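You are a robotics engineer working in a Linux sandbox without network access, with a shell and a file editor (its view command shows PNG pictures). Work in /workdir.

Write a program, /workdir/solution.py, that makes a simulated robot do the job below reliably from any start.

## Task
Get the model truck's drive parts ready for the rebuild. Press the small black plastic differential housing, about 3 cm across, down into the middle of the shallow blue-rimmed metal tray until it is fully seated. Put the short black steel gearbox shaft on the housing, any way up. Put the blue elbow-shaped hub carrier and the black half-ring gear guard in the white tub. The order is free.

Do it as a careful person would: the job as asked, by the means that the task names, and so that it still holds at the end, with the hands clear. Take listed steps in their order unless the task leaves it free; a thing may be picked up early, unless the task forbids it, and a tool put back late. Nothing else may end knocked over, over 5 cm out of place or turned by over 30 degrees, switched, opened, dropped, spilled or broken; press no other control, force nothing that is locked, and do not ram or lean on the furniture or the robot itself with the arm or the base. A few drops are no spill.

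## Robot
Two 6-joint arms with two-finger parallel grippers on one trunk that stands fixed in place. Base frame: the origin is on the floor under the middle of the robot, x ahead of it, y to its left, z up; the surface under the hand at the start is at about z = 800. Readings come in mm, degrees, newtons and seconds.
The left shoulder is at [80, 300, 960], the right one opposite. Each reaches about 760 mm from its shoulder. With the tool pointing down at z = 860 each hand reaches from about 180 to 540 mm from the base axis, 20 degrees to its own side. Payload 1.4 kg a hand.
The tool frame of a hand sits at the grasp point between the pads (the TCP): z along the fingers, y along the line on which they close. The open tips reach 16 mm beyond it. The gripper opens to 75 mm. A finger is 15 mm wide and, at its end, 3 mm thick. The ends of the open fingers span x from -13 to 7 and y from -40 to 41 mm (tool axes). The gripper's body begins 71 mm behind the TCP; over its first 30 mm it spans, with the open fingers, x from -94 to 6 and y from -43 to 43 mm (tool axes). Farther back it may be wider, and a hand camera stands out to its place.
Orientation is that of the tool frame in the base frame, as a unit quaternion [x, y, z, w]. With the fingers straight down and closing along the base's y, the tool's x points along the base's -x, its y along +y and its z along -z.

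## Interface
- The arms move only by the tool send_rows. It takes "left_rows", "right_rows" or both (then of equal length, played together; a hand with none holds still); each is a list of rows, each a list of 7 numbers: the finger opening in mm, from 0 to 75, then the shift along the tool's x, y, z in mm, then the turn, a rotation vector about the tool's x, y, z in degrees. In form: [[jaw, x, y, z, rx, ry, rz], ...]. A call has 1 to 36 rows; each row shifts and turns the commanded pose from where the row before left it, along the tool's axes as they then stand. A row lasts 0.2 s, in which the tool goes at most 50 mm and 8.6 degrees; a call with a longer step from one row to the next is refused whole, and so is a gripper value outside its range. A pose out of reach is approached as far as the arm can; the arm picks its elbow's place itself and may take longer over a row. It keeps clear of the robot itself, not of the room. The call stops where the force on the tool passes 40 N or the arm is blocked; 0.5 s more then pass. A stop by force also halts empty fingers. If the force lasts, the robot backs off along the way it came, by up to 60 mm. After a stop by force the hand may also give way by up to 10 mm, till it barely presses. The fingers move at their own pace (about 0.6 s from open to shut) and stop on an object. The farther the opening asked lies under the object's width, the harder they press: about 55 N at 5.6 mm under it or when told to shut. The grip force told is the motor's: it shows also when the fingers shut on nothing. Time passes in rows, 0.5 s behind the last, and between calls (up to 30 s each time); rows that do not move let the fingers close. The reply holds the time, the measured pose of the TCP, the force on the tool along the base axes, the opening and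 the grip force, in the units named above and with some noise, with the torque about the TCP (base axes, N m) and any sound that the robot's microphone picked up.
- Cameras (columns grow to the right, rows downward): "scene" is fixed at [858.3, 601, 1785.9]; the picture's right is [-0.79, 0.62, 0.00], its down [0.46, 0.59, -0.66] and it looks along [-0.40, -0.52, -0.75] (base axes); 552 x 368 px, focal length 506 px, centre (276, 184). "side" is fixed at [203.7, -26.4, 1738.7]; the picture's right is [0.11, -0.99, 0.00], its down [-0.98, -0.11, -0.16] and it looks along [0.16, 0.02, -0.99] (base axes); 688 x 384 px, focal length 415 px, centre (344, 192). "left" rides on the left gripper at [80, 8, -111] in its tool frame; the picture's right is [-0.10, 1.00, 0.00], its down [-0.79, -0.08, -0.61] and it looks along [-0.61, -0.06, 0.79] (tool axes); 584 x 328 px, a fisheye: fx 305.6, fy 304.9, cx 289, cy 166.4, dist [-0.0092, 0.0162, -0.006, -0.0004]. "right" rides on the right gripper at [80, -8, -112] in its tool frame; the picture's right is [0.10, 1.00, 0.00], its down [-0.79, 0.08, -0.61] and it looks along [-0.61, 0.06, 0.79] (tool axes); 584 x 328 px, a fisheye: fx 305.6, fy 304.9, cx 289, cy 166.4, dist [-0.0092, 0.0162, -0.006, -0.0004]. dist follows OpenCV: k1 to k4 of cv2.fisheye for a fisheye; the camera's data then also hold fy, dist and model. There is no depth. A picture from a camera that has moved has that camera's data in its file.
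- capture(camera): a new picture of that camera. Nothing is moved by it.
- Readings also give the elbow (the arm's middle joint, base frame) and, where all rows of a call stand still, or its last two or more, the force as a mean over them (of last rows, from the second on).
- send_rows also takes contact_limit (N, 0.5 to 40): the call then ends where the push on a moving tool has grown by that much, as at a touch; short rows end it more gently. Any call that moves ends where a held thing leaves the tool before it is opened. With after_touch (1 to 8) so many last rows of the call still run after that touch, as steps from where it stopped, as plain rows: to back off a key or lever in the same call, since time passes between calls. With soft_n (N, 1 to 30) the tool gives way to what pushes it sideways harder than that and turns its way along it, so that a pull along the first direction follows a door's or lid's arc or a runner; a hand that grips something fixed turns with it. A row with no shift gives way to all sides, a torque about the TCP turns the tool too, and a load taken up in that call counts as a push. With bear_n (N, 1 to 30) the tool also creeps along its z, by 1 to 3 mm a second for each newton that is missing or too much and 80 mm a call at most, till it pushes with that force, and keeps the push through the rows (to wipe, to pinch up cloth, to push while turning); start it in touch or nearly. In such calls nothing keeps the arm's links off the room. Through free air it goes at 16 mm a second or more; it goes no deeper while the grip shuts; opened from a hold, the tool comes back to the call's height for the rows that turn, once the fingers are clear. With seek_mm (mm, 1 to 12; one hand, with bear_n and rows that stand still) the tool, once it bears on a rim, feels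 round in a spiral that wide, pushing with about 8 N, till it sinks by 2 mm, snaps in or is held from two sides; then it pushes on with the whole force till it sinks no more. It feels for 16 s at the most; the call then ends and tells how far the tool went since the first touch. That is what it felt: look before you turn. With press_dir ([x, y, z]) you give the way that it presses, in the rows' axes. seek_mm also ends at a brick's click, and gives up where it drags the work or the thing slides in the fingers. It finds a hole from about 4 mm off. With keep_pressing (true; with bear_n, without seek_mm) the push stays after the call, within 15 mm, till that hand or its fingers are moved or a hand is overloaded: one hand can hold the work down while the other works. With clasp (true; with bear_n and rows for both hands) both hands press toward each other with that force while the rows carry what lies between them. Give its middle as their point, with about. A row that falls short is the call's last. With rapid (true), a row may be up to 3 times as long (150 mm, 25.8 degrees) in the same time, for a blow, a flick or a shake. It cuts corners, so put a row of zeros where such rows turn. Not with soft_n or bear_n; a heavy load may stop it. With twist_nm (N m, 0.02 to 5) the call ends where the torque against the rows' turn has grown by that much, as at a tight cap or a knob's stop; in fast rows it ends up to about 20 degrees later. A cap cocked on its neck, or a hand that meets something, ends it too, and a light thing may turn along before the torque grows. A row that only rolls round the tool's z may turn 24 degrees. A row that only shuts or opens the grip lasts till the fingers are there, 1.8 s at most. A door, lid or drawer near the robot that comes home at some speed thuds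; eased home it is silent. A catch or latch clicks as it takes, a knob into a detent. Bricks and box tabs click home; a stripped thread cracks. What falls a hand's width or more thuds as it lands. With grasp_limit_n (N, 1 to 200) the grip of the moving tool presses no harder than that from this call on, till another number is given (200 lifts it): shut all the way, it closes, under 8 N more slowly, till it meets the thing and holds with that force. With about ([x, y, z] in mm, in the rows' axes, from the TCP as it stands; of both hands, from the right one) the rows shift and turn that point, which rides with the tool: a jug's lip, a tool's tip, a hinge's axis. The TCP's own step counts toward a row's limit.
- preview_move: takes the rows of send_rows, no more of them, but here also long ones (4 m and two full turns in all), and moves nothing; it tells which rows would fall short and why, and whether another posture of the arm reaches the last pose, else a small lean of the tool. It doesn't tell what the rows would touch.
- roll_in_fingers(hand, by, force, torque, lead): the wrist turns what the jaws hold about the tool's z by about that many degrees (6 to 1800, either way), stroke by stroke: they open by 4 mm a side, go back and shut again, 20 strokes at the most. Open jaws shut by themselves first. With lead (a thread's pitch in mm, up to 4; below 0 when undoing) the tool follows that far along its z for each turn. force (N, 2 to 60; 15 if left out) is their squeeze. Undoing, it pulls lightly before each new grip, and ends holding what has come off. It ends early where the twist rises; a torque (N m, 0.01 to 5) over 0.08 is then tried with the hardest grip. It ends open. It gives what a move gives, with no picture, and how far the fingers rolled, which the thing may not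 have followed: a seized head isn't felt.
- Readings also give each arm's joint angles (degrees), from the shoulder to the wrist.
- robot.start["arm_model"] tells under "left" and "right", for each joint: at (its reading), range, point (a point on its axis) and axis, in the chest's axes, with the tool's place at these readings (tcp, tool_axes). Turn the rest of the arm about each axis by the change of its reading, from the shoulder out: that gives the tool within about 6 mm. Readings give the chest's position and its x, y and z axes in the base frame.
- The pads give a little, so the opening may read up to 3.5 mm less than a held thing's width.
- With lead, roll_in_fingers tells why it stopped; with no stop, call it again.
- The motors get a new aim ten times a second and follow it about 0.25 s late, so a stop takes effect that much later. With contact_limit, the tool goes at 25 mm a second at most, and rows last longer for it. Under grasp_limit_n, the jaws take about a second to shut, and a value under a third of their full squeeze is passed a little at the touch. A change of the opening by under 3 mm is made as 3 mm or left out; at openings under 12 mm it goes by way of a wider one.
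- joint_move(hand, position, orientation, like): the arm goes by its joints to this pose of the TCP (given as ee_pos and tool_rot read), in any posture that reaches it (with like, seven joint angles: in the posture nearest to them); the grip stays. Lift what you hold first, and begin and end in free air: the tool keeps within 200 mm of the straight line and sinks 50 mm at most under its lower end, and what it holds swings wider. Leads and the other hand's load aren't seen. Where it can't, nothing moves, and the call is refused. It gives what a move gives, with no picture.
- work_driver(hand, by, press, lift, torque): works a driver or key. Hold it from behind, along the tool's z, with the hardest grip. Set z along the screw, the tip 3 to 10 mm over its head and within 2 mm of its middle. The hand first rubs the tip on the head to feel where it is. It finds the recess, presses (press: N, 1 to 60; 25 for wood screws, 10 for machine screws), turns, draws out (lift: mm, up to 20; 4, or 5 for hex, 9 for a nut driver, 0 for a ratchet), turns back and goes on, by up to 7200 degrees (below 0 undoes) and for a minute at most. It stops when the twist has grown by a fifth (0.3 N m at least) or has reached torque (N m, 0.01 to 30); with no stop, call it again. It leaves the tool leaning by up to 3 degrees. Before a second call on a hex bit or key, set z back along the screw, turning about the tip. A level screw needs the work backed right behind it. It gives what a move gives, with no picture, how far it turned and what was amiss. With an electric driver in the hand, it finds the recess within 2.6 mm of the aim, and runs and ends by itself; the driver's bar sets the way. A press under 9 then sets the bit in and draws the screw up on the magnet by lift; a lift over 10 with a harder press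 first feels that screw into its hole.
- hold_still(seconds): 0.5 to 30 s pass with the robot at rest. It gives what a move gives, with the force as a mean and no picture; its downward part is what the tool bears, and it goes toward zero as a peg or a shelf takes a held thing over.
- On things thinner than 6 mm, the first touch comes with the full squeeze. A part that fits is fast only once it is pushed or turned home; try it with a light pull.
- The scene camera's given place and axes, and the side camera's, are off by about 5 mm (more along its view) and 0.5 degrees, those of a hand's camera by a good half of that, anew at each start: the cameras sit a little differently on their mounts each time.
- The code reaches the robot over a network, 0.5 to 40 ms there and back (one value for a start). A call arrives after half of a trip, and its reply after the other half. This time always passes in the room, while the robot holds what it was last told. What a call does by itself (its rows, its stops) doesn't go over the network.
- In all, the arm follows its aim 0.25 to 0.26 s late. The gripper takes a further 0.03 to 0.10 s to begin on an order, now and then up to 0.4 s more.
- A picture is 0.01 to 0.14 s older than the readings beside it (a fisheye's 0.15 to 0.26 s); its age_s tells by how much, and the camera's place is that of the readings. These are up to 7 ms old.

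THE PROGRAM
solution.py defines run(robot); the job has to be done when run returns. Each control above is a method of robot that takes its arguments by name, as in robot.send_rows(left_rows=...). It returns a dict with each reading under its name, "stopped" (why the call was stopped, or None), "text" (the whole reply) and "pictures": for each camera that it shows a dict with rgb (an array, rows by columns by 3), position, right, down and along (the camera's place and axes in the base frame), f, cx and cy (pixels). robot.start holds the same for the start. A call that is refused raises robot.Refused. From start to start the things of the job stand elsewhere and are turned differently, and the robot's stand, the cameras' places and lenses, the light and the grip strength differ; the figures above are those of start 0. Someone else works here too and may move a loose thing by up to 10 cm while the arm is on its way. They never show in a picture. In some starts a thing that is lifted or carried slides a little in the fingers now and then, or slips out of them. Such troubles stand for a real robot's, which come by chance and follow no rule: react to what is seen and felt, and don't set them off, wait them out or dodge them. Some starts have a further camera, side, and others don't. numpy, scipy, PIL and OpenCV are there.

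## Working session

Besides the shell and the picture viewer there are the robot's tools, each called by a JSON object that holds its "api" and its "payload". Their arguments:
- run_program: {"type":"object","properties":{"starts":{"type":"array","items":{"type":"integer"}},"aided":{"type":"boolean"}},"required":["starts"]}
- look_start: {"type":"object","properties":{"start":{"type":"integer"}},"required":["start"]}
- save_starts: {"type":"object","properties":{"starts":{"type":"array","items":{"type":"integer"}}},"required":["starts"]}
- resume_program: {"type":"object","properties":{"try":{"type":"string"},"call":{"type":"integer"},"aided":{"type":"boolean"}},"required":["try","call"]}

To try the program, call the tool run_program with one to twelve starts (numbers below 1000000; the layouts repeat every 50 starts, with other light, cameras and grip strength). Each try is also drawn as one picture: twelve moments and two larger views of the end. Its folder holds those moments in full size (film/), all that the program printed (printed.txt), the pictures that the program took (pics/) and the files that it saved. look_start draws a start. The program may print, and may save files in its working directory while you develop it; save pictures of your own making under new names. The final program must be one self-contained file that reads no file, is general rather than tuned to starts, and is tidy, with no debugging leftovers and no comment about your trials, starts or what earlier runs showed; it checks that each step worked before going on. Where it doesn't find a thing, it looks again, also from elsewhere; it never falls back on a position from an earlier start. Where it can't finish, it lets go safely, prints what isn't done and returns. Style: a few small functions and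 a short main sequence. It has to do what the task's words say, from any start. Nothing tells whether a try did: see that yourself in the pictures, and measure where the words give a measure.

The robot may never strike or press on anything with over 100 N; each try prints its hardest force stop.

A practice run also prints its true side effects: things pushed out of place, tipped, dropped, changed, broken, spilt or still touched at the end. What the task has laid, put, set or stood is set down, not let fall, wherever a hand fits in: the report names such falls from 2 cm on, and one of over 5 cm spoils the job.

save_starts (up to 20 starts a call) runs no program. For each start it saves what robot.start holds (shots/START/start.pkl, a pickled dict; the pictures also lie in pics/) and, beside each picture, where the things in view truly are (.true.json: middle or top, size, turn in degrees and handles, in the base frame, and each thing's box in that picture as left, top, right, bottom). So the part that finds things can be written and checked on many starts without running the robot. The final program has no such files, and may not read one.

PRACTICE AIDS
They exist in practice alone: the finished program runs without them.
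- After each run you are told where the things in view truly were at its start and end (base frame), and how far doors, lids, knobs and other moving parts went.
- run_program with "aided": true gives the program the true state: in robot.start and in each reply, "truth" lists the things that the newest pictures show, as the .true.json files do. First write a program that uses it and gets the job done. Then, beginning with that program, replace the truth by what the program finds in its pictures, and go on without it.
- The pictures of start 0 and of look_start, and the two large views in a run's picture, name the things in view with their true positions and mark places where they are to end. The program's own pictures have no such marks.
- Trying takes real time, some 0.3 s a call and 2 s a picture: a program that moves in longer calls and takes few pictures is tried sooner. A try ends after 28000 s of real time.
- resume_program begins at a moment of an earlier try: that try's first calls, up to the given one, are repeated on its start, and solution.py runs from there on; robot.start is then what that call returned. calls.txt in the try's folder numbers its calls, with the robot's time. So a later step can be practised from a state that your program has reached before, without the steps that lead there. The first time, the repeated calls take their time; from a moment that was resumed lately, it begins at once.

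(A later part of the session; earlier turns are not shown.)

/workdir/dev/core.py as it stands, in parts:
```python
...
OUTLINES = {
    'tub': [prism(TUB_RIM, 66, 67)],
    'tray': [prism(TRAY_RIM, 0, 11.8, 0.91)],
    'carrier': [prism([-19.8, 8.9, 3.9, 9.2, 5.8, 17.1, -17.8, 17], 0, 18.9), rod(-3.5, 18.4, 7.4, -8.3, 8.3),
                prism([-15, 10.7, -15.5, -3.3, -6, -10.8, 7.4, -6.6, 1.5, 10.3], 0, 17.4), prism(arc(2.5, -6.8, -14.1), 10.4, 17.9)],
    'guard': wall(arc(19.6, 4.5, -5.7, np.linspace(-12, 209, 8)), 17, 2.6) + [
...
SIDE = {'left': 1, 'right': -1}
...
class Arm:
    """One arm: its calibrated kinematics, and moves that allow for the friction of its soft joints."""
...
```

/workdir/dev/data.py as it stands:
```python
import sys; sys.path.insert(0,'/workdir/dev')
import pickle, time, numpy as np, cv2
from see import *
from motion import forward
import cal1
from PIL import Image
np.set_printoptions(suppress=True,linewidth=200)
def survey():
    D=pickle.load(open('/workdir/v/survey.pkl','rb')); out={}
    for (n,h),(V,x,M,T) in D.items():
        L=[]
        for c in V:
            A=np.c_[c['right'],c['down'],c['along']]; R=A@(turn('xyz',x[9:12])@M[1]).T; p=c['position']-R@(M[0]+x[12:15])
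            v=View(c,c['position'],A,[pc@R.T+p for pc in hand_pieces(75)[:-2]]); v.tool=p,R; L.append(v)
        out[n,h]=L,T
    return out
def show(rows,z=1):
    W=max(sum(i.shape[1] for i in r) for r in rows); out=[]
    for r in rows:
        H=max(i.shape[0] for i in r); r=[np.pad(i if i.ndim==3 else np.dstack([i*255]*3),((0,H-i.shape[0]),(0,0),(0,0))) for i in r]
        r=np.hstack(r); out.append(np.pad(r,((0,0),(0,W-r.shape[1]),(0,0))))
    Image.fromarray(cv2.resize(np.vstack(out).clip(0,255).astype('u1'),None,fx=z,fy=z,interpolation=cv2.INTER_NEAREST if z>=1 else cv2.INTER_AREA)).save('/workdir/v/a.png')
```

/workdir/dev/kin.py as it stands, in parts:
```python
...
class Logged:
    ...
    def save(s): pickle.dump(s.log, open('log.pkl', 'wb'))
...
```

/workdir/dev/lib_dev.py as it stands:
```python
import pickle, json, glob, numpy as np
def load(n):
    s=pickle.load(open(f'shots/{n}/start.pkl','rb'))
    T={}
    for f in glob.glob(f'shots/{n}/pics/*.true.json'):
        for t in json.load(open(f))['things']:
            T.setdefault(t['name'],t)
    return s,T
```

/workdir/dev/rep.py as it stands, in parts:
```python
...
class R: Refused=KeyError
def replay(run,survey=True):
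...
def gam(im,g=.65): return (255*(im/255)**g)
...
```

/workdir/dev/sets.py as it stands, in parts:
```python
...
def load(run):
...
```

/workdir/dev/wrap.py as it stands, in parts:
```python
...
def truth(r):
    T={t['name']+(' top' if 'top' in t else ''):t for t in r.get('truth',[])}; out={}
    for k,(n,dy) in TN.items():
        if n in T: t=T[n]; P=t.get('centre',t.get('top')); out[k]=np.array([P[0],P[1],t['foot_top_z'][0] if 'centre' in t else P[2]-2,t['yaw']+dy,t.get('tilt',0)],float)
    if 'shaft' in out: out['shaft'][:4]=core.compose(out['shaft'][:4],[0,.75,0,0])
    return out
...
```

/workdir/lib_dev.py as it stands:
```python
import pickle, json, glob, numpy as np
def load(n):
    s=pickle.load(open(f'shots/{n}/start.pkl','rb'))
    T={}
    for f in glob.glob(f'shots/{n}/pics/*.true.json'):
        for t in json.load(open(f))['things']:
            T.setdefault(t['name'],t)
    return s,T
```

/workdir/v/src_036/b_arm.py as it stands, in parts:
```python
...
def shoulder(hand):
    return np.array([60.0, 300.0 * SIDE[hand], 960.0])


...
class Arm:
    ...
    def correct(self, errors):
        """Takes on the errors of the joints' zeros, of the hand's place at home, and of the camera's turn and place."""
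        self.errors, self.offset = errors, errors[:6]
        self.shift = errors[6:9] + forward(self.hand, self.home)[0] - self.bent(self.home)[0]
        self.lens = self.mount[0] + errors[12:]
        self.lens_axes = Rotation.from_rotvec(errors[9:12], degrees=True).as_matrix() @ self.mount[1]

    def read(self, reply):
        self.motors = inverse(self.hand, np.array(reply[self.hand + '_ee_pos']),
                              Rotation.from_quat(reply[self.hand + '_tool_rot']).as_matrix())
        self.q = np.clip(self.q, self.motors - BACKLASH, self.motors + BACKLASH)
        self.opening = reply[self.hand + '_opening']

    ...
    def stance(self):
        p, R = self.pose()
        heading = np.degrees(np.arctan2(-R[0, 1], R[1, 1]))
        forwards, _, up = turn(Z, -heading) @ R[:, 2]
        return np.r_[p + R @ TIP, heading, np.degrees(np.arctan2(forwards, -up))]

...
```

```bash
cd /workdir; cat src/e_job.py; cat dev/build.py dev/wrap.py dev/ed.py dev/sum.py
```

```text
# ---------------------------------------------------------------- finding things

# Stances of the left hand; the right hand's are their mirror images.
PARKED = np.array([290, 390, 940, 20, 0])
SURVEY = np.array([(330, 230, 967, -30, 0), (230, 100, 957, -50, -5), (300, -10, 937, -15, 5), (420, -40, 937, 10, 20),
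                   (500, 40, 937, -40, 20), (480, 160, 947, -90, 10), (380, 130, 917, -130, 5), (350, 50, 910, -75, 25),
                   (430, 80, 910, -25, 35), (400, 100, 910, 40, 10), (450, 150, 927, 0, 10), (300, 150, 910, 10, 20)])


def mirrored(arm, stance):
    return stance * [1, SIDE[arm.hand], 1, SIDE[arm.hand], 1]


class Scene:
    """The arms, and what is known about the table."""

    def __init__(self, robot):
        self.arms = [Arm(robot, hand) for hand in SIDE]
        self.things, self.stowed, self.clutter = {}, {}, np.zeros((0, 3))
        self.seatings, self.failures, self.refusal = 0, Counter(), robot.Refused

    def obstacles(self, name=None):
        pieces = [placed(SOLIDS[other], pose) for other, pose in self.things.items() if other != name]
        if 'tub' in self.things:
            pieces += [placed(SOLIDS[other], compose(self.things['tub'], pose)) for other, pose in self.stowed.items()]
        return np.vstack([self.clutter, *map(edge_points, pieces)])

    def missing(self):
        held = [arm.load.name for arm in self.arms if arm.load]
        return [name for name in OUTLINES if name not in [*self.things, *self.stowed, *held]]

    def in_tray(self, name):
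        return 'tray' in self.things and (np.abs(relative(self.things[name], self.things['tray'])[:2]) < [34, 24]).all()


def glide(scene, arm, stance):
    """Takes the hand to a stance by the lowest way that clears everything."""
    arm.recover()
    start, points = arm.stance(), scene.obstacles()
    for height in range(int(TABLE + 45), 950, 15):
        corners = [arm.raised(end, max(height - end[2], 0)) for end in (start, stance)]
        route = arm.route(corners)
        route = route[route[:, 2] > height - 3]
        under = points[distance(points, route) < 55] if len(route) else points[:0]
        if clearance(route, 40, points).min(initial=50) > 18 and under[:, 2].max(initial=0) < route[:, 2].min(initial=height) - 28:
            break
    arm.go([*corners, stance], still=2)


def park(scene, arm):
    if np.linalg.norm((arm.stance() - mirrored(arm, PARKED))[:3]) > 30:
        glide(scene, arm, mirrored(arm, PARKED))


def travel(scene, arm, stance):
    park(scene, scene.arms[arm is scene.arms[0]])
    glide(scene, arm, stance)


def look_from(scene, arm, stance):
    travel(scene, arm, stance)
    if not arm.load and arm.jaw < 75:
        arm.grip(75)
    return arm.look()


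def find_missing(scene, views):
    for name in scene.missing():
        pose = search(views, name, scene.things)
        if pose is not None:
            scene.things[name] = pose
            pose[2] += TRAY_FLOOR * (name != 'tray' and scene.in_tray(name))


def map_clutter(scene, views, points):
    """Notes what else covers the table, and the points that rise above it there."""
    shown = [(view, view.evidence('clutter', scene.things)) for view in views]
    cells = grid(range(150, 830, 8), range(-420, 420, 8), [TABLE])
    cells = cells[mosaic(shown, cells[None])[0][0] > 0.7] + 6 * UP
    points = points[(points[:, 2] > TABLE + 12) & (points[:, 2] < TABLE + 200) & (points[:, 0] > 450)]
    points = points[(distance(points, cells) < 6) & (cKDTree(points).query(points, 3)[0][:, 2] < 12)]
    known = scene.obstacles()
    scene.clutter = np.vstack([part[distance(part, known) > 10] for part in (cells, points)])


def survey(scene):
    """Looks over the table with both hands, calibrates the arms, and finds the things."""
    views = [look_from(scene, arm, mirrored(arm, stance)) for arm in scene.arms for stance in SURVEY]
    pairs = feature_pairs(views)
    for _ in range(2):
        points, scene.things = calibrate(scene.arms, views, pairs, scene.things), {}
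        find_missing(scene, views)
    map_clutter(scene, views, points)
    TRACE('survey', scene)


def look_again(scene, names):
    """Looks around the busy hand, then from more and more places, till it has found the things. Gives those that stay missing."""
    views, arms = [], sorted(scene.arms, key=lambda arm: arm.stance()[2])
    rounds = [(arm, [vantage(arm, arms[0].stance()[:2] + [0, side]) for side in (-35, 35)]) for arm in arms]
    rounds += [(arm, mirrored(arm, SURVEY[first::2])) for first in (1, 0) for arm in arms[::1 - 2 * first]]
    for arm, stances in rounds:
        if set(names) & set(scene.missing()):
            views += [look_from(scene, arm, stance) for stance in stances]
            find_missing(scene, views)
    return [name for name in names if name in scene.missing()]


def locate(scene, name, views):
    """Corrects a thing's pose by new pictures. What lies in the tray goes with the tray."""
    old, moved = scene.things[name], [other for other in scene.things if other == name or name == 'tray' and scene.in_tray(other)]
    new, badness = refit(views, name, old, scene.things)
    if badness is None:
        return
    poses = {other: compose(new, relative(scene.things.pop(other), old)) for other in moved}
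    if badness > 0.6 or np.linalg.norm((new - old)[:2]) > 10:
        raise Setback(f'the {name} is not where it was')
    scene.things.update(poses)


def inspect(scene, arm, name):
    """Looks down on a thing with this hand and then the other, and corrects its pose."""
    arms = sorted(scene.arms, key=lambda other: other is not arm)
    views = [look_from(scene, other, vantage(other, scene.things[name])) for other in arms]
    locate(scene, name, views)
    return views


# ---------------------------------------------------------------- the job

GRIP_FORCE, PRESS_FORCE = 14, 28
STAGES = (HOVER, 30, 18, 10)


def approach(scene, arm, guide, target, heights):
    """Comes down on a stance in stages; at each, a look at the guiding thing corrects the target."""
    views = []
    travel(scene, arm, arm.raised(target(), heights[0] + 15))
    for height in heights:
        arm.go(arm.raised(target(), height), step=max(height / 8, 1), still=1)
        if guide:
            views.append(arm.look())
            locate(scene, guide, views)
    if heights[-1] > 10:
        arm.go(arm.raised(target(), 10), step=8)


def let_go(arm, width):
    bottom, arm.load = arm.stance(), None
    arm.grip(width + PLAY_TO_LEAVE)
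    arm.go(arm.raised(bottom, 20), step=2.5)


def pick(scene, name, arm, grasp, tilt):
    arm.jaw, delicate = grasp[4] + PLAY_TO_TAKE, BASES[name] != 'tub'
    scene.failures[arm.hand, *grasp] += 1

    def target():
        return stances_for(scene.things[name], grasp, tilt)[0]

    approach(scene, arm, 'tray' if scene.in_tray(name) else name, target, STAGES if delicate else STAGES[:2])
    arm.land(target(), *((2.5, 2.5) if delicate else (4, 3)))
    arm.steady()
    arm.grip(0, grasp_limit_n=GRIP_FORCE)
    ahead, _, above, _ = relative(arm.stance()[:4], compose(scene.things.pop(name), grasp[:4]))
    TRACE('gripped', arm, name, grasp, ahead, above)
    if arm.opening < SHUT or above > 3 + 2 * (not delicate) or delicate and abs(arm.opening - grasp[4]) > 4:
        let_go(arm, grasp[4] + 8)
        raise Setback(f'missed the {name}')
    arm.load = Load(name, relative(np.zeros(4), grasp[:4]) - [ahead, 0, above, 0], tilt, max(arm.opening, grasp[4]))
    arm.go(arm.raised(arm.stance(), 30), step=8, still=1)
    TRACE('lifted', arm, arm.look())
    scene.failures[arm.hand, *grasp] -= 1


def place(scene, arm, base, pose):
    """Sets the load down at a pose that is given relative to a base, or to the room if there is none."""
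    load = arm.load

    def end():
        return compose(scene.things[base], pose) if base else pose

    def target():
        return stances_for(end(), relative(np.zeros(4), load.pose), load.tilt)[0] + [0, 0, 2 * (base == 'tray'), 0, 0]

    if base == 'tub':
        locate(scene, base, [look_from(scene, arm, vantage(arm, scene.things[base]))])
        approach(scene, arm, base, target, [95 - pose[2]])
        arm.land(target(), 4, 4)
    else:
        approach(scene, arm, 'tray' if base == 'housing' else base, target, STAGES if base else STAGES[1:2])
        arm.land(target(), 1.3 if base else 6, 1.5 if base == 'housing' else 3)
    TRACE('placed', arm, load.name)
    if base == 'tray':
        arm.press(PRESS_FORCE)
        scene.seatings += 1
    scene.things[load.name] = compose(arm.stance()[:4], load.pose) * [1, 1, 0, 1] + [0, 0, end()[2], 0]
    let_go(arm, load.width)
    if base == 'tub':
        scene.stowed[load.name] = relative(scene.things.pop(load.name), scene.things[base]) * [1, 1, 0, 1] + [0, 0, TUB_FLOOR, 0]
        arm.go(arm.raised(target(), 95 - pose[2]), step=15)
    TRACE('released', arm, load.name)


def shows_in_tub(scene, arm, name):
    views, seen = inspect(scene, arm, 'tub'), 0
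    for view in views:
        mouth = cv2.erode(view.paint(placed(OUTLINES['tub'], scene.things['tub'])), np.ones((9, 9)))
        seen += (mouth * view.free * view.maps[COLOURS[name][0]]).sum()
    TRACE('in tub', name, seen)
    return seen > 40


def check_tub(scene, arm, name):
    """The thing's colour has to show in the tub; if the wall hides it, it must not be anywhere else."""
    if not shows_in_tub(scene, arm, name):
        pose = scene.stowed.pop(name)
        if look_again(scene, [name]):
            scene.stowed[name] = pose


def check_housing(scene, arm):
    locate(scene, 'housing', inspect(scene, arm, 'tray'))


def check_shaft(scene, arm):
    """The shaft's bright collar has to show on top of the housing to both hands."""
    views = inspect(scene, arm, 'tray')
    spots = compose(scene.things['housing'], grid(range(-17, 1), range(-4, 5), range(16, 23), [0]))[None, :, :3]
    glint = np.min([view.sample(view.glints(scene.things['tray']), spots) for view in views], 0).max()
    TRACE('shaft', glint)
    if glint < 0.4:
        del scene.things['shaft']
        raise Setback('the shaft does not lie on the housing')


def is_done(scene, name):
    if BASES[name] == 'tub':
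        return name in scene.stowed
    if name not in scene.things or BASES[name] not in scene.things:
        return False
    x, y, z, _ = relative(scene.things[name], scene.things[BASES[name]])
    return scene.seatings and np.hypot(x, y) < 3 + min(scene.seatings, 4) if name == 'housing' else z > 7


def advance(scene, name):
    """Brings the thing one move nearer to its place, and checks how it has come to lie."""
    for arm in scene.arms:
        arm.recover()
    lost = look_again(scene, (name, BASES[name]))
    if lost == [name] and BASES[name] == 'tub' and shows_in_tub(scene, scene.arms[0], name):
        scene.stowed[name] = np.array([0, 0, TUB_FLOOR, 0])
        return
    if lost:
        raise Setback('cannot see the ' + ' or the '.join(lost))
    if not any(arm.load for arm in scene.arms):
        pick(scene, name, *plan(scene, name)[:3])
    arm, _, _, base, pose = plan(scene, name)
    place(scene, arm, base, pose)
    if base == 'tub':
        check_tub(scene, arm, name)
    elif base == 'tray':
        check_housing(scene, arm)
    elif base == 'housing':
        check_shaft(scene, arm)


def put_aside(scene):
    for arm in scene.arms:
        if arm.load:
            place(scene, arm, None, plan(scene, arm.load.name, aside_only=True)[-1])


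def withdraw(scene):
    for arm in scene.arms:
        park(scene, arm)


def attempt(scene, step, *details):
    try:
        step(scene, *details)
        return True
    except (Setback, scene.refusal) as setback:
        print(setback)


def insist(scene, step):
    return any(attempt(scene, step) for _ in range(3))


def work_on(scene, name):
    for _ in range(4):
        if not is_done(scene, name) and (name != 'shaft' or is_done(scene, 'housing')):
            attempt(scene, advance, name)
    insist(scene, put_aside)


def run(robot):
    scene = Scene(robot)
    if insist(scene, survey):
        for name in 2 * ('guard', 'carrier', 'housing', 'shaft'):
            work_on(scene, name)
    insist(scene, withdraw)
    for name in BASES:
        print(f'The {name} is', 'in its place.' if is_done(scene, name) else 'NOT in its place.')
import glob
open('/workdir/dev/core.py','w').write(''.join(open(f).read() for f in sorted(glob.glob('/workdir/src/*.py'))))
"""dev wrapper: logs, truth comparison"""
import sys; sys.path.insert(0,'/workdir/dev')
import build, core, pickle, time, traceback, numpy as np
from kin import Logged
np.set_printoptions(suppress=True,linewidth=220,precision=1)
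TN={'tub':('screw tub',0),'tray':('blue parts tray top',0),'carrier':('blue hub carrier',0),'guard':('gear guard',0),'housing':('differential housing',-45),'shaft':('gearbox shaft',-62)}
def truth(r):
    T={t['name']+(' top' if 'top' in t else ''):t for t in r.get('truth',[])}; out={}
    for k,(n,dy) in TN.items():
        if n in T: t=T[n]; P=t.get('centre',t.get('top')); out[k]=np.array([P[0],P[1],t['foot_top_z'][0] if 'centre' in t else P[2]-2,t['yaw']+dy,t.get('tilt',0)],float)
    if 'shaft' in out: out['shaft'][:4]=core.compose(out['shaft'][:4],[0,.75,0,0])
    return out
class Robot(Logged):
    def __init__(s,r): super().__init__(r); s.T=truth(r.start); s.n=0; s.pics=0; s.last=r.start
    def __getattr__(s,n):
        f=Logged.__getattr__(s,n)
        def g(**k):
            r=f(**k); s.n+=1
            s.T.update(truth(r))
            if n=='capture': s.pics+=1
            else:
                s.last=r
                ex=[l for l in r['text'].split('\n') if not l.startswith(('t:','left','right','chest'))and l.strip()]
                if ex and (r['stopped'] or any(w in ' '.join(ex) for w in ('ound','lick','hud'))): print('  !',s.n,r['stopped'],' '.join(ex)[:200])
            return r
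        return g
def err(robot,name,p):
    if name not in robot.T or p is None: return ''
    t=robot.T[name]; e=p-t[:4]; e[3]=core.wrap(e[3]) if name!='tub' else 0
    return f'err {e} tilt {t[4]:.0f}'
def tracer(robot):
    def T(k,*a):
        tag=f'c{robot.n} p{robot.pics-1}'
        if k=='survey':
            sc=robot.scene=a[0]; print(tag,'survey',*[f'{n} {(p-robot.T[n][:4])[:2] if robot.T else p}' for n,p in sc.things.items()]); robot.note(kind='survey',things=dict(sc.things),clutter=sc.clutter)
        elif k=='calibrate': robot.note(kind='cal',errors=a[0])
        elif k=='search': print(tag,'search',a[0],'%.2f'%a[1],a[2],err(robot,a[0],a[2])) if robot.pics>24 or a[1]>.2 else None
        elif k=='plan': print(tag,'PLAN',a[0],round(a[1],1),a[2].hand,*a[3:])
        elif k=='refit':
            print(tag,' refit',a[0],'s %.2f'%a[3],err(robot,a[0],a[2])); robot.note(kind='refit',name=a[0],start=a[1],pose=a[2],truth=dict(robot.T),things=dict(robot.scene.things))
        elif k=='land': print(tag,' land',np.array(a))
        elif k=='gripped': print(tag,' gripped b%.0f'%a[0].q[2],a[0].opening,np.array(a[3:]),inhand(robot,a[0],a[1],core.relative(np.zeros(4),a[2])-[a[3],0,a[4],0]))
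        elif k=='pressed': print(tag,' pressed %.0f'%a[1],robot.last[a[0].hand+'_force'])
        elif k=='lifted': robot.note(kind='lifted',load=tuple(a[0].load)); print(tag,' lifted',a[0].opening,inhand(robot,a[0],a[0].load.name,a[0].load.pose))
        elif k=='placed': robot.note(kind='placed',load=tuple(a[0].load),stance=a[0].stance()); print(tag,' placed b%.0f'%a[0].q[2],a[0].opening,inhand(robot,a[0],a[1],a[0].load.pose))
        elif k=='released' and robot.T:
            b=core.BASES[a[1]]; robot.note(kind='released',name=a[1],truth=dict(robot.T))
            print(tag,' released',a[1],'rel',core.relative(robot.T[a[1]][:4],robot.T[b][:4]),'tilt',robot.T[a[1]][4])
        elif k=='shaft': robot.note(kind='shaft',things=dict(robot.scene.things)); print(tag,' glint %.2f'%a[0])
        else: print(tag,' ',k,*a)
    return T
def inhand(robot,arm,name,pose):
    if name not in robot.T: return ''
    e=core.relative(robot.T[name][:4],arm.stance()[:4])-pose; e[3]=core.wrap(e[3]); return f'{e} tilt {robot.T[name][4]:.0f}'
def run(robot,main=None):
    sys.stdout=open('trace.txt','w',buffering=1); robot=Robot(robot); core.TRACE=tracer(robot); t0=time.time()
    try: (main or core.run)(robot)
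    except Exception: traceback.print_exc(file=sys.stdout)
    finally: robot.save(); print('calls',robot.n,'pics',robot.pics,'t',robot.last['t'],'real %.0f'%(time.time()-t0))
def sub(f,a,b):
    s=open(f).read(); assert s.count(a)==1,(f,a,s.count(a)); open(f,'w').write(s.replace(a,b))
def between(f,a,b,new):
    s=open(f).read(); i=s.index(a); j=s.index(b,i); open(f,'w').write(s[:i]+new+s[j:])
A,B,C,D,J=['/workdir/src/'+n+'.py' for n in('a_base','b_arm','c_see','d_plan','e_job')]
import sys,glob,re
for d in sorted(sum([glob.glob(f'/workdir/runs/{a}*') for a in sys.argv[1:]],[])):
    print('==',d.split('/')[-1]); out=''
    for l in open(d+'/trace.txt'):
        l=re.sub(r'\s+',' ',l).strip().replace('[ ','[').replace(' ]',']').replace('. ',' ').replace('.]',']'); m=re.match(r'(c\d+) p\d+ (.*)',l)
        if not m:
            if 'is in its place' not in l: out+='\n  * '+(l[:110] if l.startswith('!') else l[:200])
            continue
        c,l=m.groups(); w=l.split()
        if w[0]=='refit':
            if float(w[3])>.45: out+=f' | BAD {c} {l}'
        elif w[0]=='land': out+=' L'
        elif w[0]=='PLAN': t=re.search(r'\] (\d+) (\w+) \[(.*)\]',l); out+=f'\n {c} {w[1]} {w[2]} {w[3][0]} t{t[1]} {t[2]}'+(' z'+t[3].split()[2] if t[2]=='tub' else '') if t else '\n '+l
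        elif w[0] in('survey','lifted'): pass
        elif w[0]=='pressed': out+=' press '+w[1]
        else: out+=' | '+l.replace('gripped','G').replace('placed','P').replace('released ','').replace(' tilt ',' t')
    print(out.strip('\n'))
```

```bash
cd /workdir; cat dev/seq.py; cat runs/036_start28/trace.txt | cut -c1-220 | head -70; python dev/seq.py 036_start28 right 60 72 guard
```

```text
import sys; sys.path.insert(0,'/workdir/dev')
from rep import *
run,h,a0,a1=sys.argv[1],sys.argv[2],int(sys.argv[3]),int(sys.argv[4]); names=sys.argv[5:]
L=pickle.load(open(f'/workdir/runs/{run}/log.pkl','rb')); r=R(); r.start=L[0][2]; a=Arm(r,h)
a.correct([k['errors'] for n,k,_ in L if n=='note' and k['kind']=='cal'][-1][int(h=='right')]); i=0
for n,k,rep in L[1:]:
    if n=='note': continue
    i+=1
    if n=='send_rows':
        a.read(rep)
        if a0<=i<=a1: print(i,'t%.0f'%rep['t'],[(x[0],len(k[x])) for x in k if 'rows' in x],a.stance(),'F',rep[h+'_force'],'o',rep[h+'_opening'],rep[h+'_gripper_force'],*[truth(rep).get(x) for x in names])
c50 p23 search guard 0.35 None 
c50 p23 survey tub [-0.8  0.2] tray [-1.3  0.4] carrier [-1.  -0.9] guard [-3.4  0.4] housing [-1.   0.9] shaft [-1.2 -0.6]
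c50 p23 PLAN guard 9.1 right [-15.1  -5.7  13.  450.    4. ] 45 tub [ 24.   6.  12. 320.]
c53 p24  refit guard s 0.12 err [ 0.6  1.4  0.1 -1.4] tilt 0
c55 p25  refit guard s 0.65 err [ 1.3  0.7  2.2 -3.9] tilt 0
the guard is not where it was
c60 p27 search guard 0.08 [667.1  31.5 800.  674.2] err [-2.9 -1.5  0.  -0.8] tilt 0
c60 p27 PLAN guard 12.6 right [-15.1  -5.7  13.  450.    4. ] 45 tub [ 24.   6.  12. 320.]
c63 p28  refit guard s 0.12 err [ 1.6  1.1  0.2 -1.7] tilt 0
c65 p29  refit guard s 0.41 err [ 3.2  1.8  1.6 -2.8] tilt 0
c67 p29  land [ -4.9  -2.5 -10.1]
c69 p29  land [ -4.7  -3.7 -11.1]
  ! 70 stopped in row 14 (right hand): the force on the tool passed its limit at 40 N (the readings are from after the stop); the commanded pose is now the measured one stops so far: 1, the hardest at 40 N stopped in row
right arm: stopped in row 14 (right hand): the force on the tool passed its limit at 40 N (the readings are from after the stop); the commanded pose is now the measured one
c71 p29 PLAN guard inf left [ 22.9   1.   13.  110.    4. ] 0 tub [-24.  -6.   6. 140.]
the guard cannot be brought to the tub
c71 p29 PLAN guard inf left [ 22.9   1.   13.  110.    4. ] 0 tub [-24.  -6.   6. 140.]
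the guard cannot be brought to the tub
c71 p29 PLAN carrier 2.9 right [-7. 13.  8. 90. 24.] 20 tub [  0. -12.   6. 320.]
c74 p30  refit carrier s 0.12 err [-1.2 -1.7 -0.1 -0.9] tilt 0
c76 p31  refit carrier s 1.35 err [-33.1 -43.6  -1.4  -5.9] tilt 0
the carrier is not where it was
c81 p33 search carrier 0.07 [483.  -25.9 800.  347.6] err [-1.  -0.9 -0.  -1.4] tilt 0
c81 p33 PLAN carrier 3.5 right [-3.  1.  8.  0. 31.] 27 tub [12. 18.  6. 60.]
c84 p34  refit carrier s 0.13 err [-1.6 -0.  -0.6 -0.5] tilt 0
c86 p35  refit carrier s 0.14 err [-0.9  0.2 -1.5 -0.6] tilt 0
c88 p35  land [-0.7 -0.5 -0.5]
c89 p35  gripped b68 30.7 [-1.1 -2.4] [0.9 0.3 1.5 1.1] tilt 0
c91 p36  lifted 30.7 [-0.2 -0.4 -0.5  1.2] tilt 0
c91 p36 PLAN carrier 3.1 right [-4.1  1.   5.6  0.  31. ] 27 tub [18. 12.  6. 40.]
c93 p37  refit tub s 0.16 err [-2.5  1.  -0.   0. ] tilt 0
c96 p38  refit tub s 0.14 err [-1. -1. -0.  0.] tilt 0
c98 p38  land [-1.3  0.5  1.4]
c98 p38  placed b50 30.7 [0.1 1.  2.6 1. ] tilt 0
c101 p38  released carrier rel [  4.5 -18.9   4.  -74. ] tilt 0.0
c107 p40  refit tub s 0.19 err [-2.1 -0.  -0.   0. ] tilt 0
c107 p40   in tub carrier 864.7544
c107 p40 PLAN housing 4.2 left [ 0.   1.5  4.5  0.  14.3] 34 tray [  0.   0.   2. 260.]
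c110 p41  refit housing s 0.12 err [-1.8  0.3 -0.2  0. ] tilt 0
c112 p42  refit housing s 0.13 err [-1.6  0.3 -0.3  0.4] tilt 0
c114 p43  refit housing s 0.15 err [-1.6  0.3  0.   0.5] tilt 0
c116 p44  refit housing s 0.16 err [-1.8  0.5  0.3  0.4] tilt 0
c117 p44  land [ 0.8 -0.8  1.2]
c118 p44  gripped b109 13.9 [3.2 2. ] [ 3.1  0.4 -1.3  1.4] tilt 4
c120 p45  lifted 13.3 [ 3.2  0.4 -5.5 -0.6] tilt 12
c120 p45 PLAN housing 4.2 left [ 3.2  1.5  6.5  0.  14.3] 34 tray [  0.   0.   2. 250.]
c123 p46  refit tray s 0.12 err [-1.9  0.  -0.3  1.3] tilt 0
c125 p47  refit tray s 0.12 err [-0.7 -0.2 -0.6  0.9] tilt 0
c127 p48  refit tray s 0.13 err [-1.1  0.  -0.8  1.5] tilt 0
c129 p49  refit tray s 0.12 err [-0.6  0.2 -1.2  1.1] tilt 0
c130 p49  land [ 2.2 -1.1  4.8]
c132 p49  land [ 2.  -1.7  1.7]
c134 p49  land [ 2.5 -0.5  4.5]
c136 p49  land [ 2.6 -1.3  3.6]
c138 p49  land [0.2 0.  0.3]
c138 p49  placed b35 13.3 [ 3.4  0.3 -3.1  0. ] tilt 13
c140 p49  pressed 10 [3.6, -2.2, 10.9]
c143 p49  released housing rel [  -4.1   -3.5    2.  -107. ] tilt 0.0
c149 p51  refit tray s 0.12 err [-1.   0.1 -1.2  0.4] tilt 0
c149 p51  refit housing s 0.28 err [-1.1  0.4 -1.2  4.1] tilt 0
c149 p51 PLAN housing 6.6 right [ 0.   1.5  4.5  0.  14.3] 34 tray [  0.   0.   2. 270.]
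c152 p52  refit tray s 0.12 err [-1.6  0.6 -1.4  0.2] tilt 0
c154 p53  refit tray s 0.13 err [-1.5  0.7 -2.4  0.1] tilt 0
c156 p54  refit tray s 0.13 err [-0.8  0.9 -2.8  0. ] tilt 0
c158 p55  refit tray s 0.13 err [-0.5  1.  -2.8 -0.1] tilt 0
c159 p55  land [2.4 1.6 5.5]
c161 p55  land [-0.3 -0.2  1. ]
c163 p55  gripped b46 13.9 [3.1 1.4] [ 3.9 -1.   2.8  1.3] tilt 3
c165 p56  lifted 13.0 [ 3.8  0.2 -4.2 -0.7] tilt 14
c165 p56 PLAN housing 2.0 right [ 3.1  1.5  5.9  0.  14.3] 34 tray [  0.   0.   2. 280.]
61 t132 [('r', 8)] [638.5  29.  899.1  43.8  45.2] F [-10.4, -4.7, -2.7] o 19.7 0.2 [670.  33. 800. -45.   0.]
62 t133 [('r', 3)] [639.   29.7 872.2  44.   44.1] F [5.2, 2.4, 1.3] o 19.7 0.0 [670.  33. 800. -45.   0.]
64 t136 [('r', 11)] [651.8  38.2 849.1  43.5  45.5] F [-8.7, -4.9, 0.8] o 19.7 0.0 [670.  33. 800. -45.   0.]
66 t137 [('r', 4)] [657.4  41.7 831.4  42.4  45.8] F [-15.2, -8.8, 0.9] o 19.7 0.1 [670.  33. 800. -45.   0.]
67 t141 [('r', 19)] [654.   39.7 804.5  42.1  43.9] F [0.7, -0.1, 2.0] o 19.7 0.1 [670.  33. 800. -45.   0.]
68 t144 [('r', 13)] [650.9  37.6 814.7  42.2  43.3] F [11.3, 6.8, -0.8] o 19.7 0.1 [670.  33. 800. -45.   0.]
69 t147 [('r', 9)] [654.2  38.5 803.5  41.9  43.9] F [-7.7, -3.6, 1.2] o 19.7 0.1 [670.  33. 800. -45.   0.]
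70 t150 [('r', 14)] [643.6  33.8 800.3  41.9  41.1] F [13.2, 6.9, -2.1] o 19.7 0.1 [670.  33. 800. -45.   0.]
71 t152 [('r', 9)] [640.8  33.  864.8  41.8  43.2] F [7.1, 3.8, 0.1] o 19.7 0.0 [670.  33. 800. -45.   0.]
72 t166 [('r', 13)] [450.1 -54.4 900.7  73.7  20.2] F [5.8, 3.0, 0.9] o 39.7 0.1 [670.  33. 800. -45.   0.]
```

```bash
cd /workdir; cat dev/rep.py; cat dev/t_plan.py; cat dev/kin.py | head -60; ls runs/036_start28 runs/036_start28/pics | head -60
```

```text
"""replay a wrap log offline: views (with calibration as in the run), truth at each picture"""
import sys; sys.path.insert(0,'/workdir/dev')
import build, core, pickle, time
from core import *
from wrap import truth
from data import show
np.set_printoptions(suppress=True,linewidth=220,precision=1)
core.TRACE=lambda *a:None
class R: Refused=KeyError
def replay(run,survey=True):
    L=pickle.load(open(f'/workdir/runs/{run}/log.pkl','rb')); r=R(); r.start=L[0][2]; arms={h:Arm(r,h) for h in SIDE}; V=[]; T=truth(r.start); notes=[]
    cal=[k['errors'] for n,k,_ in L if n=='note' and k['kind']=='cal']
    if cal:
        for a,e in zip(arms.values(),cal[-1]): a.correct(e)
    for n,k,rep in L:
        if n=='send_rows':
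            for h,a in arms.items():
                if h+'_rows' in k: a.read(rep)
        if n=='capture' and k['camera'] in SIDE:
            h=k['camera']; T={**T,**truth(rep)}; v=View(arms[h],rep['pictures'][h]); v.T=T; v.stance=arms[h].stance(); v.tool=arms[h].pose(); v.opening=arms[h].opening; V.append(v)
        if n=='note': notes.append((len(V)-1,k))
    return arms,V,notes
def gam(im,g=.65): return (255*(im/255)**g)
def outline(v,pieces,im,z=1,col=(255,0,0),off=(0,0)):
    for pc in pieces:
        cv2.polylines(im,[cv2.convexHull((((v.pixels(pc)-off)+.5)*z-.5).round().astype(np.int32))],True,col,1)
def crop(v,centre,r=40,size=240,draw=(),key=None):
    c=v.pixels(np.array(centre,float)); h=int(r*305/np.linalg.norm(centre-v.at)); x0,y0=(c-h).astype(int)
    src=gam(v.picture['rgb']).astype('u1') if key is None else (np.dstack([key]*3)*255).astype('u1')
    z=size/(2*h); im=cv2.warpAffine(src,np.array([[z,0,(-x0+.5)*z-.5],[0,z,(-y0+.5)*z-.5]]),(size,size),flags=cv2.INTER_CUBIC)
    for pcs,col in draw: outline(v,pcs,im,z,col,(x0,y0))
    return im
import sys; sys.path.insert(0,'/workdir/dev')
from rep import *
from lib_dev import load
import json,glob
def tr(k,*a):
    if k=='plan': P.append(a)
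core.TRACE=tr; P=[]
order=sys.argv[2].split(',') if len(sys.argv)>2 else ('guard','carrier','housing','shaft')
for n in eval(sys.argv[1]):
    st,_=load(n); r=R(); r.start=st
    T={k:v[:4] for k,v in truth({'truth':[t for f in glob.glob(f'shots/{n}/pics/*.true.json') for t in json.load(open(f))['things']]}).items()}
    if len(T)<6: print(n,'missing',set(OUTLINES)-set(T)); continue
    sc=Scene(r); sc.things=T; s=f'{n:2d} '; t0=time.time()
    for name in order:
        s+='|'+name[:2]
        for i in range(3):
            try: arm,g,t,base,pl=plan(sc,name)
            except Setback: s+=' FAIL'; break
            s+=' %s%d c%.0f'%(arm.hand[0],t,P[-1][1])
            if base is None: T[name]=pl; continue
            if base=='tub':
                gap=clearance(stances_for(compose(T['tub'],pl),g,t),g[4]+7,sc.obstacles(name))[0]
                sc.stowed[name]=pl*[1,1,0,1]+[0,0,4,0]; del T[name]; s+=' z%d g%.0f w%d'%(pl[2]-4,gap,g[4])
            else: T[name]=compose(T[base],pl)
            break
    print(s,'%.0fs'%(time.time()-t0),flush=True)
import numpy as np, pickle
from scipy.spatial.transform import Rotation as Rot
def rot(ax, deg): return Rot.from_euler(ax, deg, degrees=True).as_matrix()
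def pose(r, h): return np.array(r[h+'_ee_pos'], float), Rot.from_quat(r[h+'_tool_rot']).as_matrix()
def tool_R(yaw, tilt=0.0, lean=0.0):
    return rot('z', yaw) @ rot('y', -tilt) @ np.diag([-1., 1, -1]) @ rot('x', lean)
def fk(m, q, chest=np.array([0,0,960.])):
    R = np.eye(3); t = np.zeros(3)
    for a, p, q0, qq in zip(m['axis'], m['point'], m['at'], q):
        a = np.array(a); p = np.array(p)
        if not a.any(): continue
        Rj = Rot.from_rotvec(a/np.linalg.norm(a)*np.radians(qq-q0)).as_matrix()
        t = t + R @ (p - Rj @ p); R = R @ Rj
    A = Rot.from_matrix(np.array(m['tool_axes']).T).as_matrix()
    return R @ np.array(m['tcp']) + t + chest, R @ A
SIDE = {'left': 1, 'right': -1}
def ik(h, p, R):
    """joint readings (7) or None; also wrist distance"""
    s = SIDE[h]
    W = p - 166.5*R[:,2] - 44.0*R[:,0] - np.array([60, 300*s, 960.])
    az = np.arctan2(W[1], W[0])
    Rz = rot('z', np.degrees(az))
    L = Rz.T @ R
    z = L[:,2]
    out = np.arcsin(z[1]); pitch = np.arctan2(z[2], z[0])
    P = np.array([np.hypot(W[0], W[1]) - 20, W[2]]) - 73.8*np.array([np.cos(pitch), np.sin(pitch)])
    d = np.hypot(*P); a, b = 264.0, 252.3
    dd = min(d, a+b-1e-6)
    d1 = np.arctan2(P[1], P[0]) + np.arccos((a*a+dd*dd-b*b)/(2*a*dd))
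    bend = np.pi - np.arccos((a*a+b*b-dd*dd)/(2*a*b))
    x0 = np.array([np.sin(pitch), 0, -np.cos(pitch)]); y0 = np.cross(z, x0)
    roll = np.arctan2(L[:,0] @ y0, L[:,0] @ x0)
    D = np.degrees
    return np.array([-s*D(az), 90-D(d1), 0, D(bend)+13.76, D(d1-bend-pitch)-13.76, 90+s*D(out), -s*D(roll)]), d
class Logged:
    def __init__(s, robot):
        s.r = robot; s.start = robot.start; s.Refused = robot.Refused; s.log = [('start', {}, robot.start)]
    def __getattr__(s, n):
        f = getattr(s.r, n)
        def g(**k):
            r = f(**k); s.log.append((n, k, r)); return r
        return g
    def note(s, **k): s.log.append(('note', k, None))
    def save(s): pickle.dump(s.log, open('log.pkl', 'wb'))
class Arm:
    def __init__(s, robot, h):
        s.robot, s.h = robot, h
        s.r = robot.start
        s.p, s.R = pose(robot.start, h)
        s.jaw = 75
    @property
    def mp(s): return pose(s.r, s.h)[0]
    @property
    def mR(s): return pose(s.r, s.h)[1]
    def yaw(s, p, R):
        az = np.degrees(np.arctan2(p[1]-300*SIDE[s.h], p[0]-60))
        y = np.degrees(np.arctan2(-R[0,1], R[1,1]))
        return az + (y-az+180) % 360 - 180
    def sync(s): s.p, s.R = pose(s.r, s.h)
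    def go(s, p, R=None, jaw=None, step=30, still=0, say=True, **kw):
runs/036_start28:
calls.txt
film
film.png
log.pkl
pics
printed.txt
solution.py
trace.txt

runs/036_start28/pics:
000_left.json
000_left.png
000_right.json
000_right.png
000_scene.json
000_scene.png
000_side.json
000_side.png
004_left.json
004_left.png
006_left.json
006_left.png
009_left.json
009_left.png
011_left.json
011_left.png
014_left.json
014_left.png
016_left.json
016_left.png
019_left.json
019_left.png
021_left.json
021_left.png
024_left.json
024_left.png
026_left.json
026_left.png
029_left.json
029_left.png
031_left.json
031_left.png
035_right.json
035_right.png
038_right.json
038_right.png
040_right.json
040_right.png
043_right.json
043_right.png
045_right.json
045_right.png
048_right.json
048_right.png
050_right.json
050_right.png
053_right.json
053_right.png
055_right.json
```

```bash
cd /workdir; cat > /tmp/a.py <<'E'
import sys; sys.path.insert(0,'/workdir/dev')
from rep import *
L=pickle.load(open('/workdir/runs/036_start28/log.pkl','rb')); r=R(); r.start=L[0][2]; a=Arm(r,'right')
a.correct([k['errors'] for n,k,_ in L if n=='note' and k['kind']=='cal'][-1][1]); print(a.offset,a.shift); i=0
for n,k,rep in L[1:]:
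    if n=='note': continue
    i+=1
    if n=='send_rows':
        a.read(rep)
        if 60<=i<=71: print(i,a.motors,a.stance(),rep['right_joint angles'],rep['right_ee_pos'])
        if i==70: print(rep['text']); print(np.array(k['right_rows']).round(2))
arms,V,N=replay('036_start28')
ims=[]
for j in (26,27,28,29):
    v=V[j]; ims.append(gam(v.picture['rgb']).astype('u1'))
from PIL import Image
Image.fromarray(np.vstack([np.hstack(ims[:2]),np.hstack(ims[2:])])).save('/tmp/x.png')
E
python /tmp/a.py
```

```text
[ 0.3 -0.  -0.2  4.5 -0.9  0.5] [18.3 -0.2  1.2]
61 [ 27.8  27.1  18.9  48.6  11.9 -11.8] [638.5  29.  899.1  43.8  45.2] [27.8, 62.8, 0.0, 32.9, 34.6, 78.1, -11.9] [630.7, 29.5, 928.5]
62 [ 27.8  25.5  21.3  45.7  12.  -12. ] [639.   29.7 872.2  44.   44.1] [27.8, 64.6, 0.0, 34.9, 32.1, 77.9, -12.0] [631.7, 30.8, 901.5]
64 [ 28.2  19.6  15.7  44.   11.9 -11.2] [651.8  38.2 849.1  43.5  45.5] [28.2, 70.6, 0.0, 29.2, 30.4, 78.1, -11.2] [642.8, 41.7, 879.0]
66 [ 28.4  16.3  13.4  42.4  10.9 -10.2] [657.4  41.7 831.4  42.4  45.8] [28.4, 73.8, 0.0, 27.0, 28.8, 79.1, -10.2] [648.4, 45.3, 861.5]
67 [ 28.5  13.6  12.9  42.2  10.6 -10. ] [654.   39.7 804.5  42.1  43.9] [28.4, 76.5, 0.0, 26.6, 28.5, 79.3, -10.0] [645.9, 43.9, 834.3]
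68 [ 28.4  15.1  13.3  43.9  10.6 -10.3] [650.9  37.6 814.7  42.2  43.3] [28.4, 74.8, 0.0, 27.3, 29.9, 79.4, -10.3] [643.1, 41.6, 844.3]
69 [ 28.5  14.2  14.3  41.4  10.3 -10.1] [654.2  38.5 803.5  41.9  43.9] [28.5, 76.2, 0.0, 27.4, 28.0, 79.7, -10.2] [646.1, 42.8, 833.3]
70 [ 28.5  14.7  14.6  44.4  10.3 -10. ] [643.6  33.8 800.3  41.9  41.1] [28.5, 75.5, 0.0, 27.9, 30.9, 79.7, -10.0] [636.5, 38.7, 829.3]
t: 149.9
left_ee_pos: [291.0, 390.5, 950.0]
left_tool_rot: [-0.173, 0.985, 0.0, 0.001]
left_force: [0.7, -0.2, 0.7]
left_ft_torque: [0.04, 0.0, 0.01]
left_opening: 75.1
left_gripper_force: 0.0
left_joint angles: [-21.2, 4.7, 0.0, 106.5, 68.7, 90.0, -1.3]
left_elbow: [99.0, 314.9, 1223.0]
right_ee_pos: [636.5, 38.7, 829.3]
right_tool_rot: [-0.336, 0.855, 0.144, 0.368]
right_force: [13.2, 6.9, -2.1]
right_ft_torque: [-0.06, 0.13, 0.04]
right_opening: 19.7
right_gripper_force: 0.1
right_joint angles: [28.5, 75.5, 0.0, 27.9, 30.9, 79.7, -10.0]
right_elbow: [302.0, -168.2, 1026.1]
right joints allow a turn about the tool's z of: [130.0, -110.0]
chest position: [-0.1, 0.0, 960.1]
chest axes: [[1.0, 0.0, 0.0], [0.0, 1.0, 0.0], [0.0, 0.0, 1.0]]
stops so far: 1, the hardest at 40 N
stopped in row 14 (right hand): the force on the tool passed its limit at 40 N (the readings are from after the stop); the commanded pose is now the measured one
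[[ 20.   15.6   1.9   4.1  -0.4   2.1   0.4]
 [ 20.  -14.5  -0.8  -9.1   0.2  -1.4  -0.2]
 [ 20.   -0.6  -0.   -0.5   0.   -0.   -0. ]
 [ 20.   -1.9   0.7  -1.1  -0.2  -0.2  -0. ]
 [ 20.   -0.6  -0.   -0.5   0.   -0.   -0. ]
 [ 20.   -1.8  -0.1  -1.2   0.   -0.1  -0. ]
 [ 20.   -0.6  -0.   -0.5   0.   -0.   -0. ]
 [ 20.   -1.8   0.1  -1.2  -0.1  -0.1  -0. ]
 [ 20.   -0.6  -0.   -0.5   0.   -0.   -0. ]
 [ 20.   -1.8  -0.1  -1.2   0.   -0.1  -0. ]
 [ 20.   -0.6  -0.   -0.5   0.   -0.   -0. ]
 [ 20.   -1.8   0.1  -1.2  -0.1  -0.1  -0. ]
 [ 20.   -0.6  -0.   -0.5   0.   -0.   -0. ]
 [ 20.   -1.8  -0.1  -1.2   0.   -0.1  -0. ]]
71 [ 28.8  22.2  16.1  48.2   9.5 -10.2] [640.8  33.  864.8  41.8  43.2] [28.8, 68.0, 0.0, 29.6, 34.5, 80.5, -10.2] [632.1, 37.3, 894.1]
```

View /tmp/x.png

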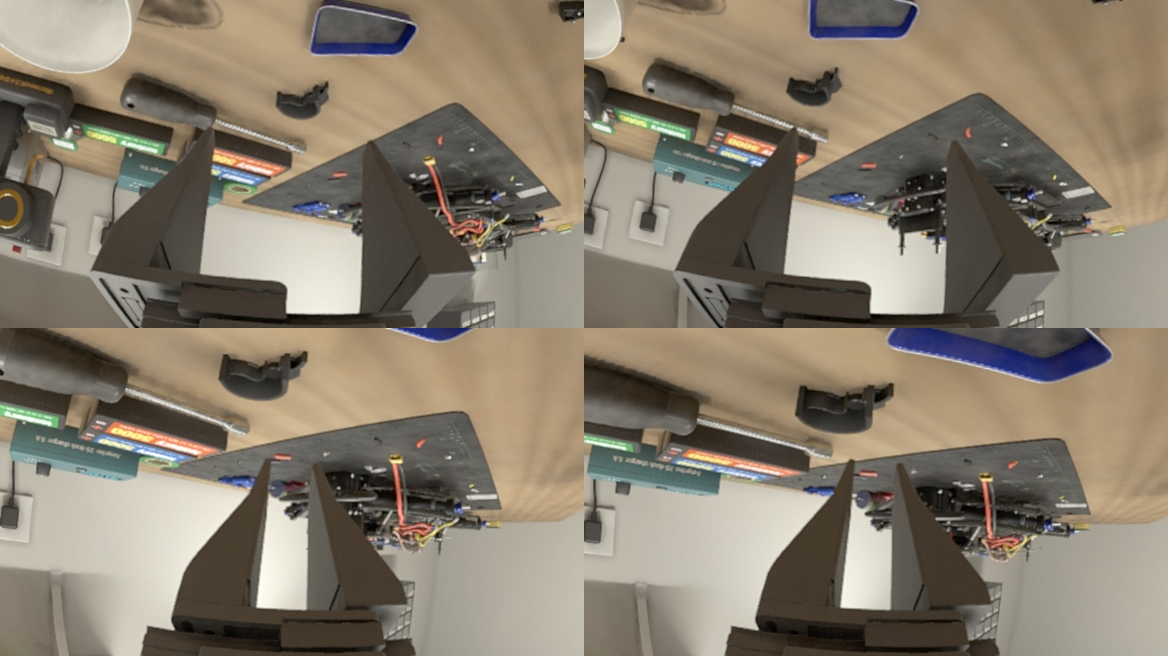

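```bash
cd /workdir; cat > /tmp/a.py <<'E'
import sys; sys.path.insert(0,'/workdir/dev')
from rep import *
from lib_dev import load
import json,glob
for n in range(40):
    T={k:v[:4] for k,v in truth({'truth':[t for f in glob.glob(f'shots/{n}/pics/*.true.json') for t in json.load(open(f))['things']]}).items()}
    s=f'{n:2d}'
    for k in OUTLINES:
        if k in T:
            d=min(np.hypot(*(T[k][:2]-shoulder(h)[:2])) for h in SIDE); s+=f' {k[:2]}({T[k][0]:3.0f},{T[k][1]:4.0f}){d:3.0f}'+('*' if d>620 else ' ')
    print(s)
st,_=load(0); print(st['arm_model']['left']['range'])
E
python /tmp/a.py
```

```text
 0 tu(581, -79)566  tr(520,  27)535  ca(429, -18)464  gu(534, 135)502  ho(308,  60)345  sh(402,  73)411 
 1 tu(580,-150)541  tr(587, -18)598  ca(412, -72)419  gu(619, 130)584  ho(507, 160)468  sh(395,  33)428 
 2 tu(492, -93)479  tr(489,  49)497  ca(219,  28)315  gu(567, 177)522  ho(356, 207)310  sh(249, -85)286 
 3 tu(594,-110)567  tr(586, 137)551  ca(290,  78)320  gu(608,  40)607  ho(378,  99)376  sh(340,-144)321 
 4 tu(530,-150)493  tr(614,  39)612  ca(352, -23)402  gu(515, 123)488  ho(410, -48)431  sh(469, -64)473 
 5 tu(570, -98)549  tr(515, 116)491  ca(356, -72)374  gu(600, 102)575  ho(327,  98)335  sh(402,-125)385 
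 6 tu(578, -78)564  tr(590,  63)581  ca(400, -39)429  gu(600, 175)554  ho(448,  55)459  sh(371,-107)366 
 7 tu(543,-185)497  tr(519,   3)547  ca(406,-188)364  gu(615,  19)622* ho(399, 143)374  sh(417, -90)414 
 8 tu(498,-156)461  tr(585,   5)602  ca(330, -97)338  gu(483, 116)461  ho(386, -59)405  sh(462,  -1)501 
 9 tu(521,-105)501  tr(624,  33)624* ca(286, -82)314  gu(517,  50)521  ho(409,  58)425  sh(420, -85)419 
10 tu(585, -96)563  tr(520,  60)519  ca(323, -37)372  gu(574, 174)529  ho(421, 105)410  sh(348,-160)321 
11 tu(509,-191)462  tr(561, -36)566  ca(387, -29)425  gu(514,  86)502  ho(265,  22)345  sh(336,   3)405 
12 tu(533,-123)505  tr(556,  55)553  ca(285,  69)322  gu(608, 136)572  ho(442, 211)392  sh(330,  14)393 
13 tu(580,-200)530  tr(662, -75)643* ca(417, -43)440  gu(585, 125)553  ho(440,  26)468  sh(517,  15)539 
14 tu(530,-200)481  tr(556, -88)539  ca(334,  -6)402  gu(616,  40)614  ho(394,  20)436  sh(389,-217)340 
15 tu(505, -82)496  tr(564, 121)535  ca(302, -67)336  gu(471, 196)424  ho(449,  62)456  sh(299,-131)293 
16 tu(526, -45)531  tr(496,  80)488  ca(309, -32)366  gu(466, 179)424  ho(308, 239)255  sh(425,  18)462 
17 tu(540,-141)506  tr(551,  -3)574  ca(266, -77)304  gu(531, 143)496  ho(361, 111)355  sh(324,   6)395 
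18 tu(596,-139)560  tr(597, -19)606  ca(414, -72)421  gu(676, 174)629* ho(357, 112)352  sh(469,-134)442 
19 tu(560,-139)525  tr(582,  -6)599  ca(427,-128)405  gu(608, 148)569  ho(468, 155)433  sh(313, -87)330 
20 tu(503,-153)467  tr(483, -17)509  ca(327,  50)366  gu(539,  90)523  ho(429,  96)422  sh(378,-173)342 
21 tu(506, -87)494  tr(491,  13)518  ca(252,  81)291  gu(579, 215)526  ho(457, 139)428  sh(375,-148)350 
22 tu(517, -86)505  tr(563, 101)541  ca(308,  72)337  gu(628, 211)575  ho(424, 262)366  sh(356, -90)362 
23 tu(479,-186)434  tr(540,  -2)565  ca(265, -41)330  gu(508, 122)482  ho(267,  35)336  sh(431, -85)429 
24 tu(565,-147)528  tr(578,  23)587  ca(347, -29)395  gu(511, 161)472  ho(435,  11)473  sh(290, -68)327 
25 tu(571, -91)552  tr(615,  69)601  ca(358, -42)394  gu(621, 195)571  ho(352, 171)319  sh(403, 102)396 
26 tu(532,-121)505  tr(625, 109)596  ca(459,  -5)496  gu(533,  74)524  ho(398, -20)439  sh(347,  35)391 
27 tu(614,-142)576  tr(625, -10)635* ca(396, -57)415  gu(620, 123)587  ho(482,  21)506  sh(444,-114)426 
28 tu(596,-184)548  tr(568,  12)584  ca(452, -68)456  gu(670,  33)666* ho(424, 107)412  sh(372,-132)354 
29 tu(483,-122)459  tr(542,  35)550  ca(233,  35)316  gu(546, 127)516  ho(346,  71)366  sh(363, -57)388 
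30 tu(688,-134)650* tr(644,  -8)653* ca(355,   8)415  gu(691, 134)652* ho(578,  88)560  sh(522, -45)528 
31 tu(571, -91)552  tr(562,  30)570  ca(481, 108)463  gu(647,  86)625* ho(366, 165)334  sh(342, -36)386 
32 tu(520, -41)528  tr(526,  90)511  ca(378,  81)386  gu(621, 138)584  ho(468, 200)420  sh(357, -88)365 
33 tu(626, -62)614  tr(640,  97)614  ca(418,  49)437  gu(670, 226)614  ho(429, 159)395  sh(505,  12)530 
34 tu(534,-141)500  tr(521,  -2)549  ca(318,-124)312  gu(585, 110)558  ho(481, 165)442  sh(425,-179)384 
35 tu(618,-188)569  tr(622,  -1)637* ca(390,  27)428  gu(653, 108)623* ho(390, 109)381  sh(366, -66)385 
36 tu(493, -81)485  tr(534,  55)534  ca(417,  26)450  gu(461, 162)424  ho(314,  72)341  sh(299, -39)354 
37 tu(564, -70)554  tr(662,  65)646* ca(388,  87)391  gu(664, 145)624* ho(514, 146)479  sh(439,-127)416 
38 tu(480,-150)446  tr(556,   4)578  ca(342, 133)328  gu(464, 111)446  ho(402, 193)358  sh(335, -75)355 
39 tu(541,-125)512  tr(547,  25)559  ca(327,-111)327  gu(540, 171)497  ho(368, 133)350  sh(411,  42)435 
[[-148.0, 173.0], [-88.0, 118.0], [0.0, 0.0], [2.0, 175.0], [-88.0, 88.0], [2.0, 178.0], [-118.0, 118.0]]
```

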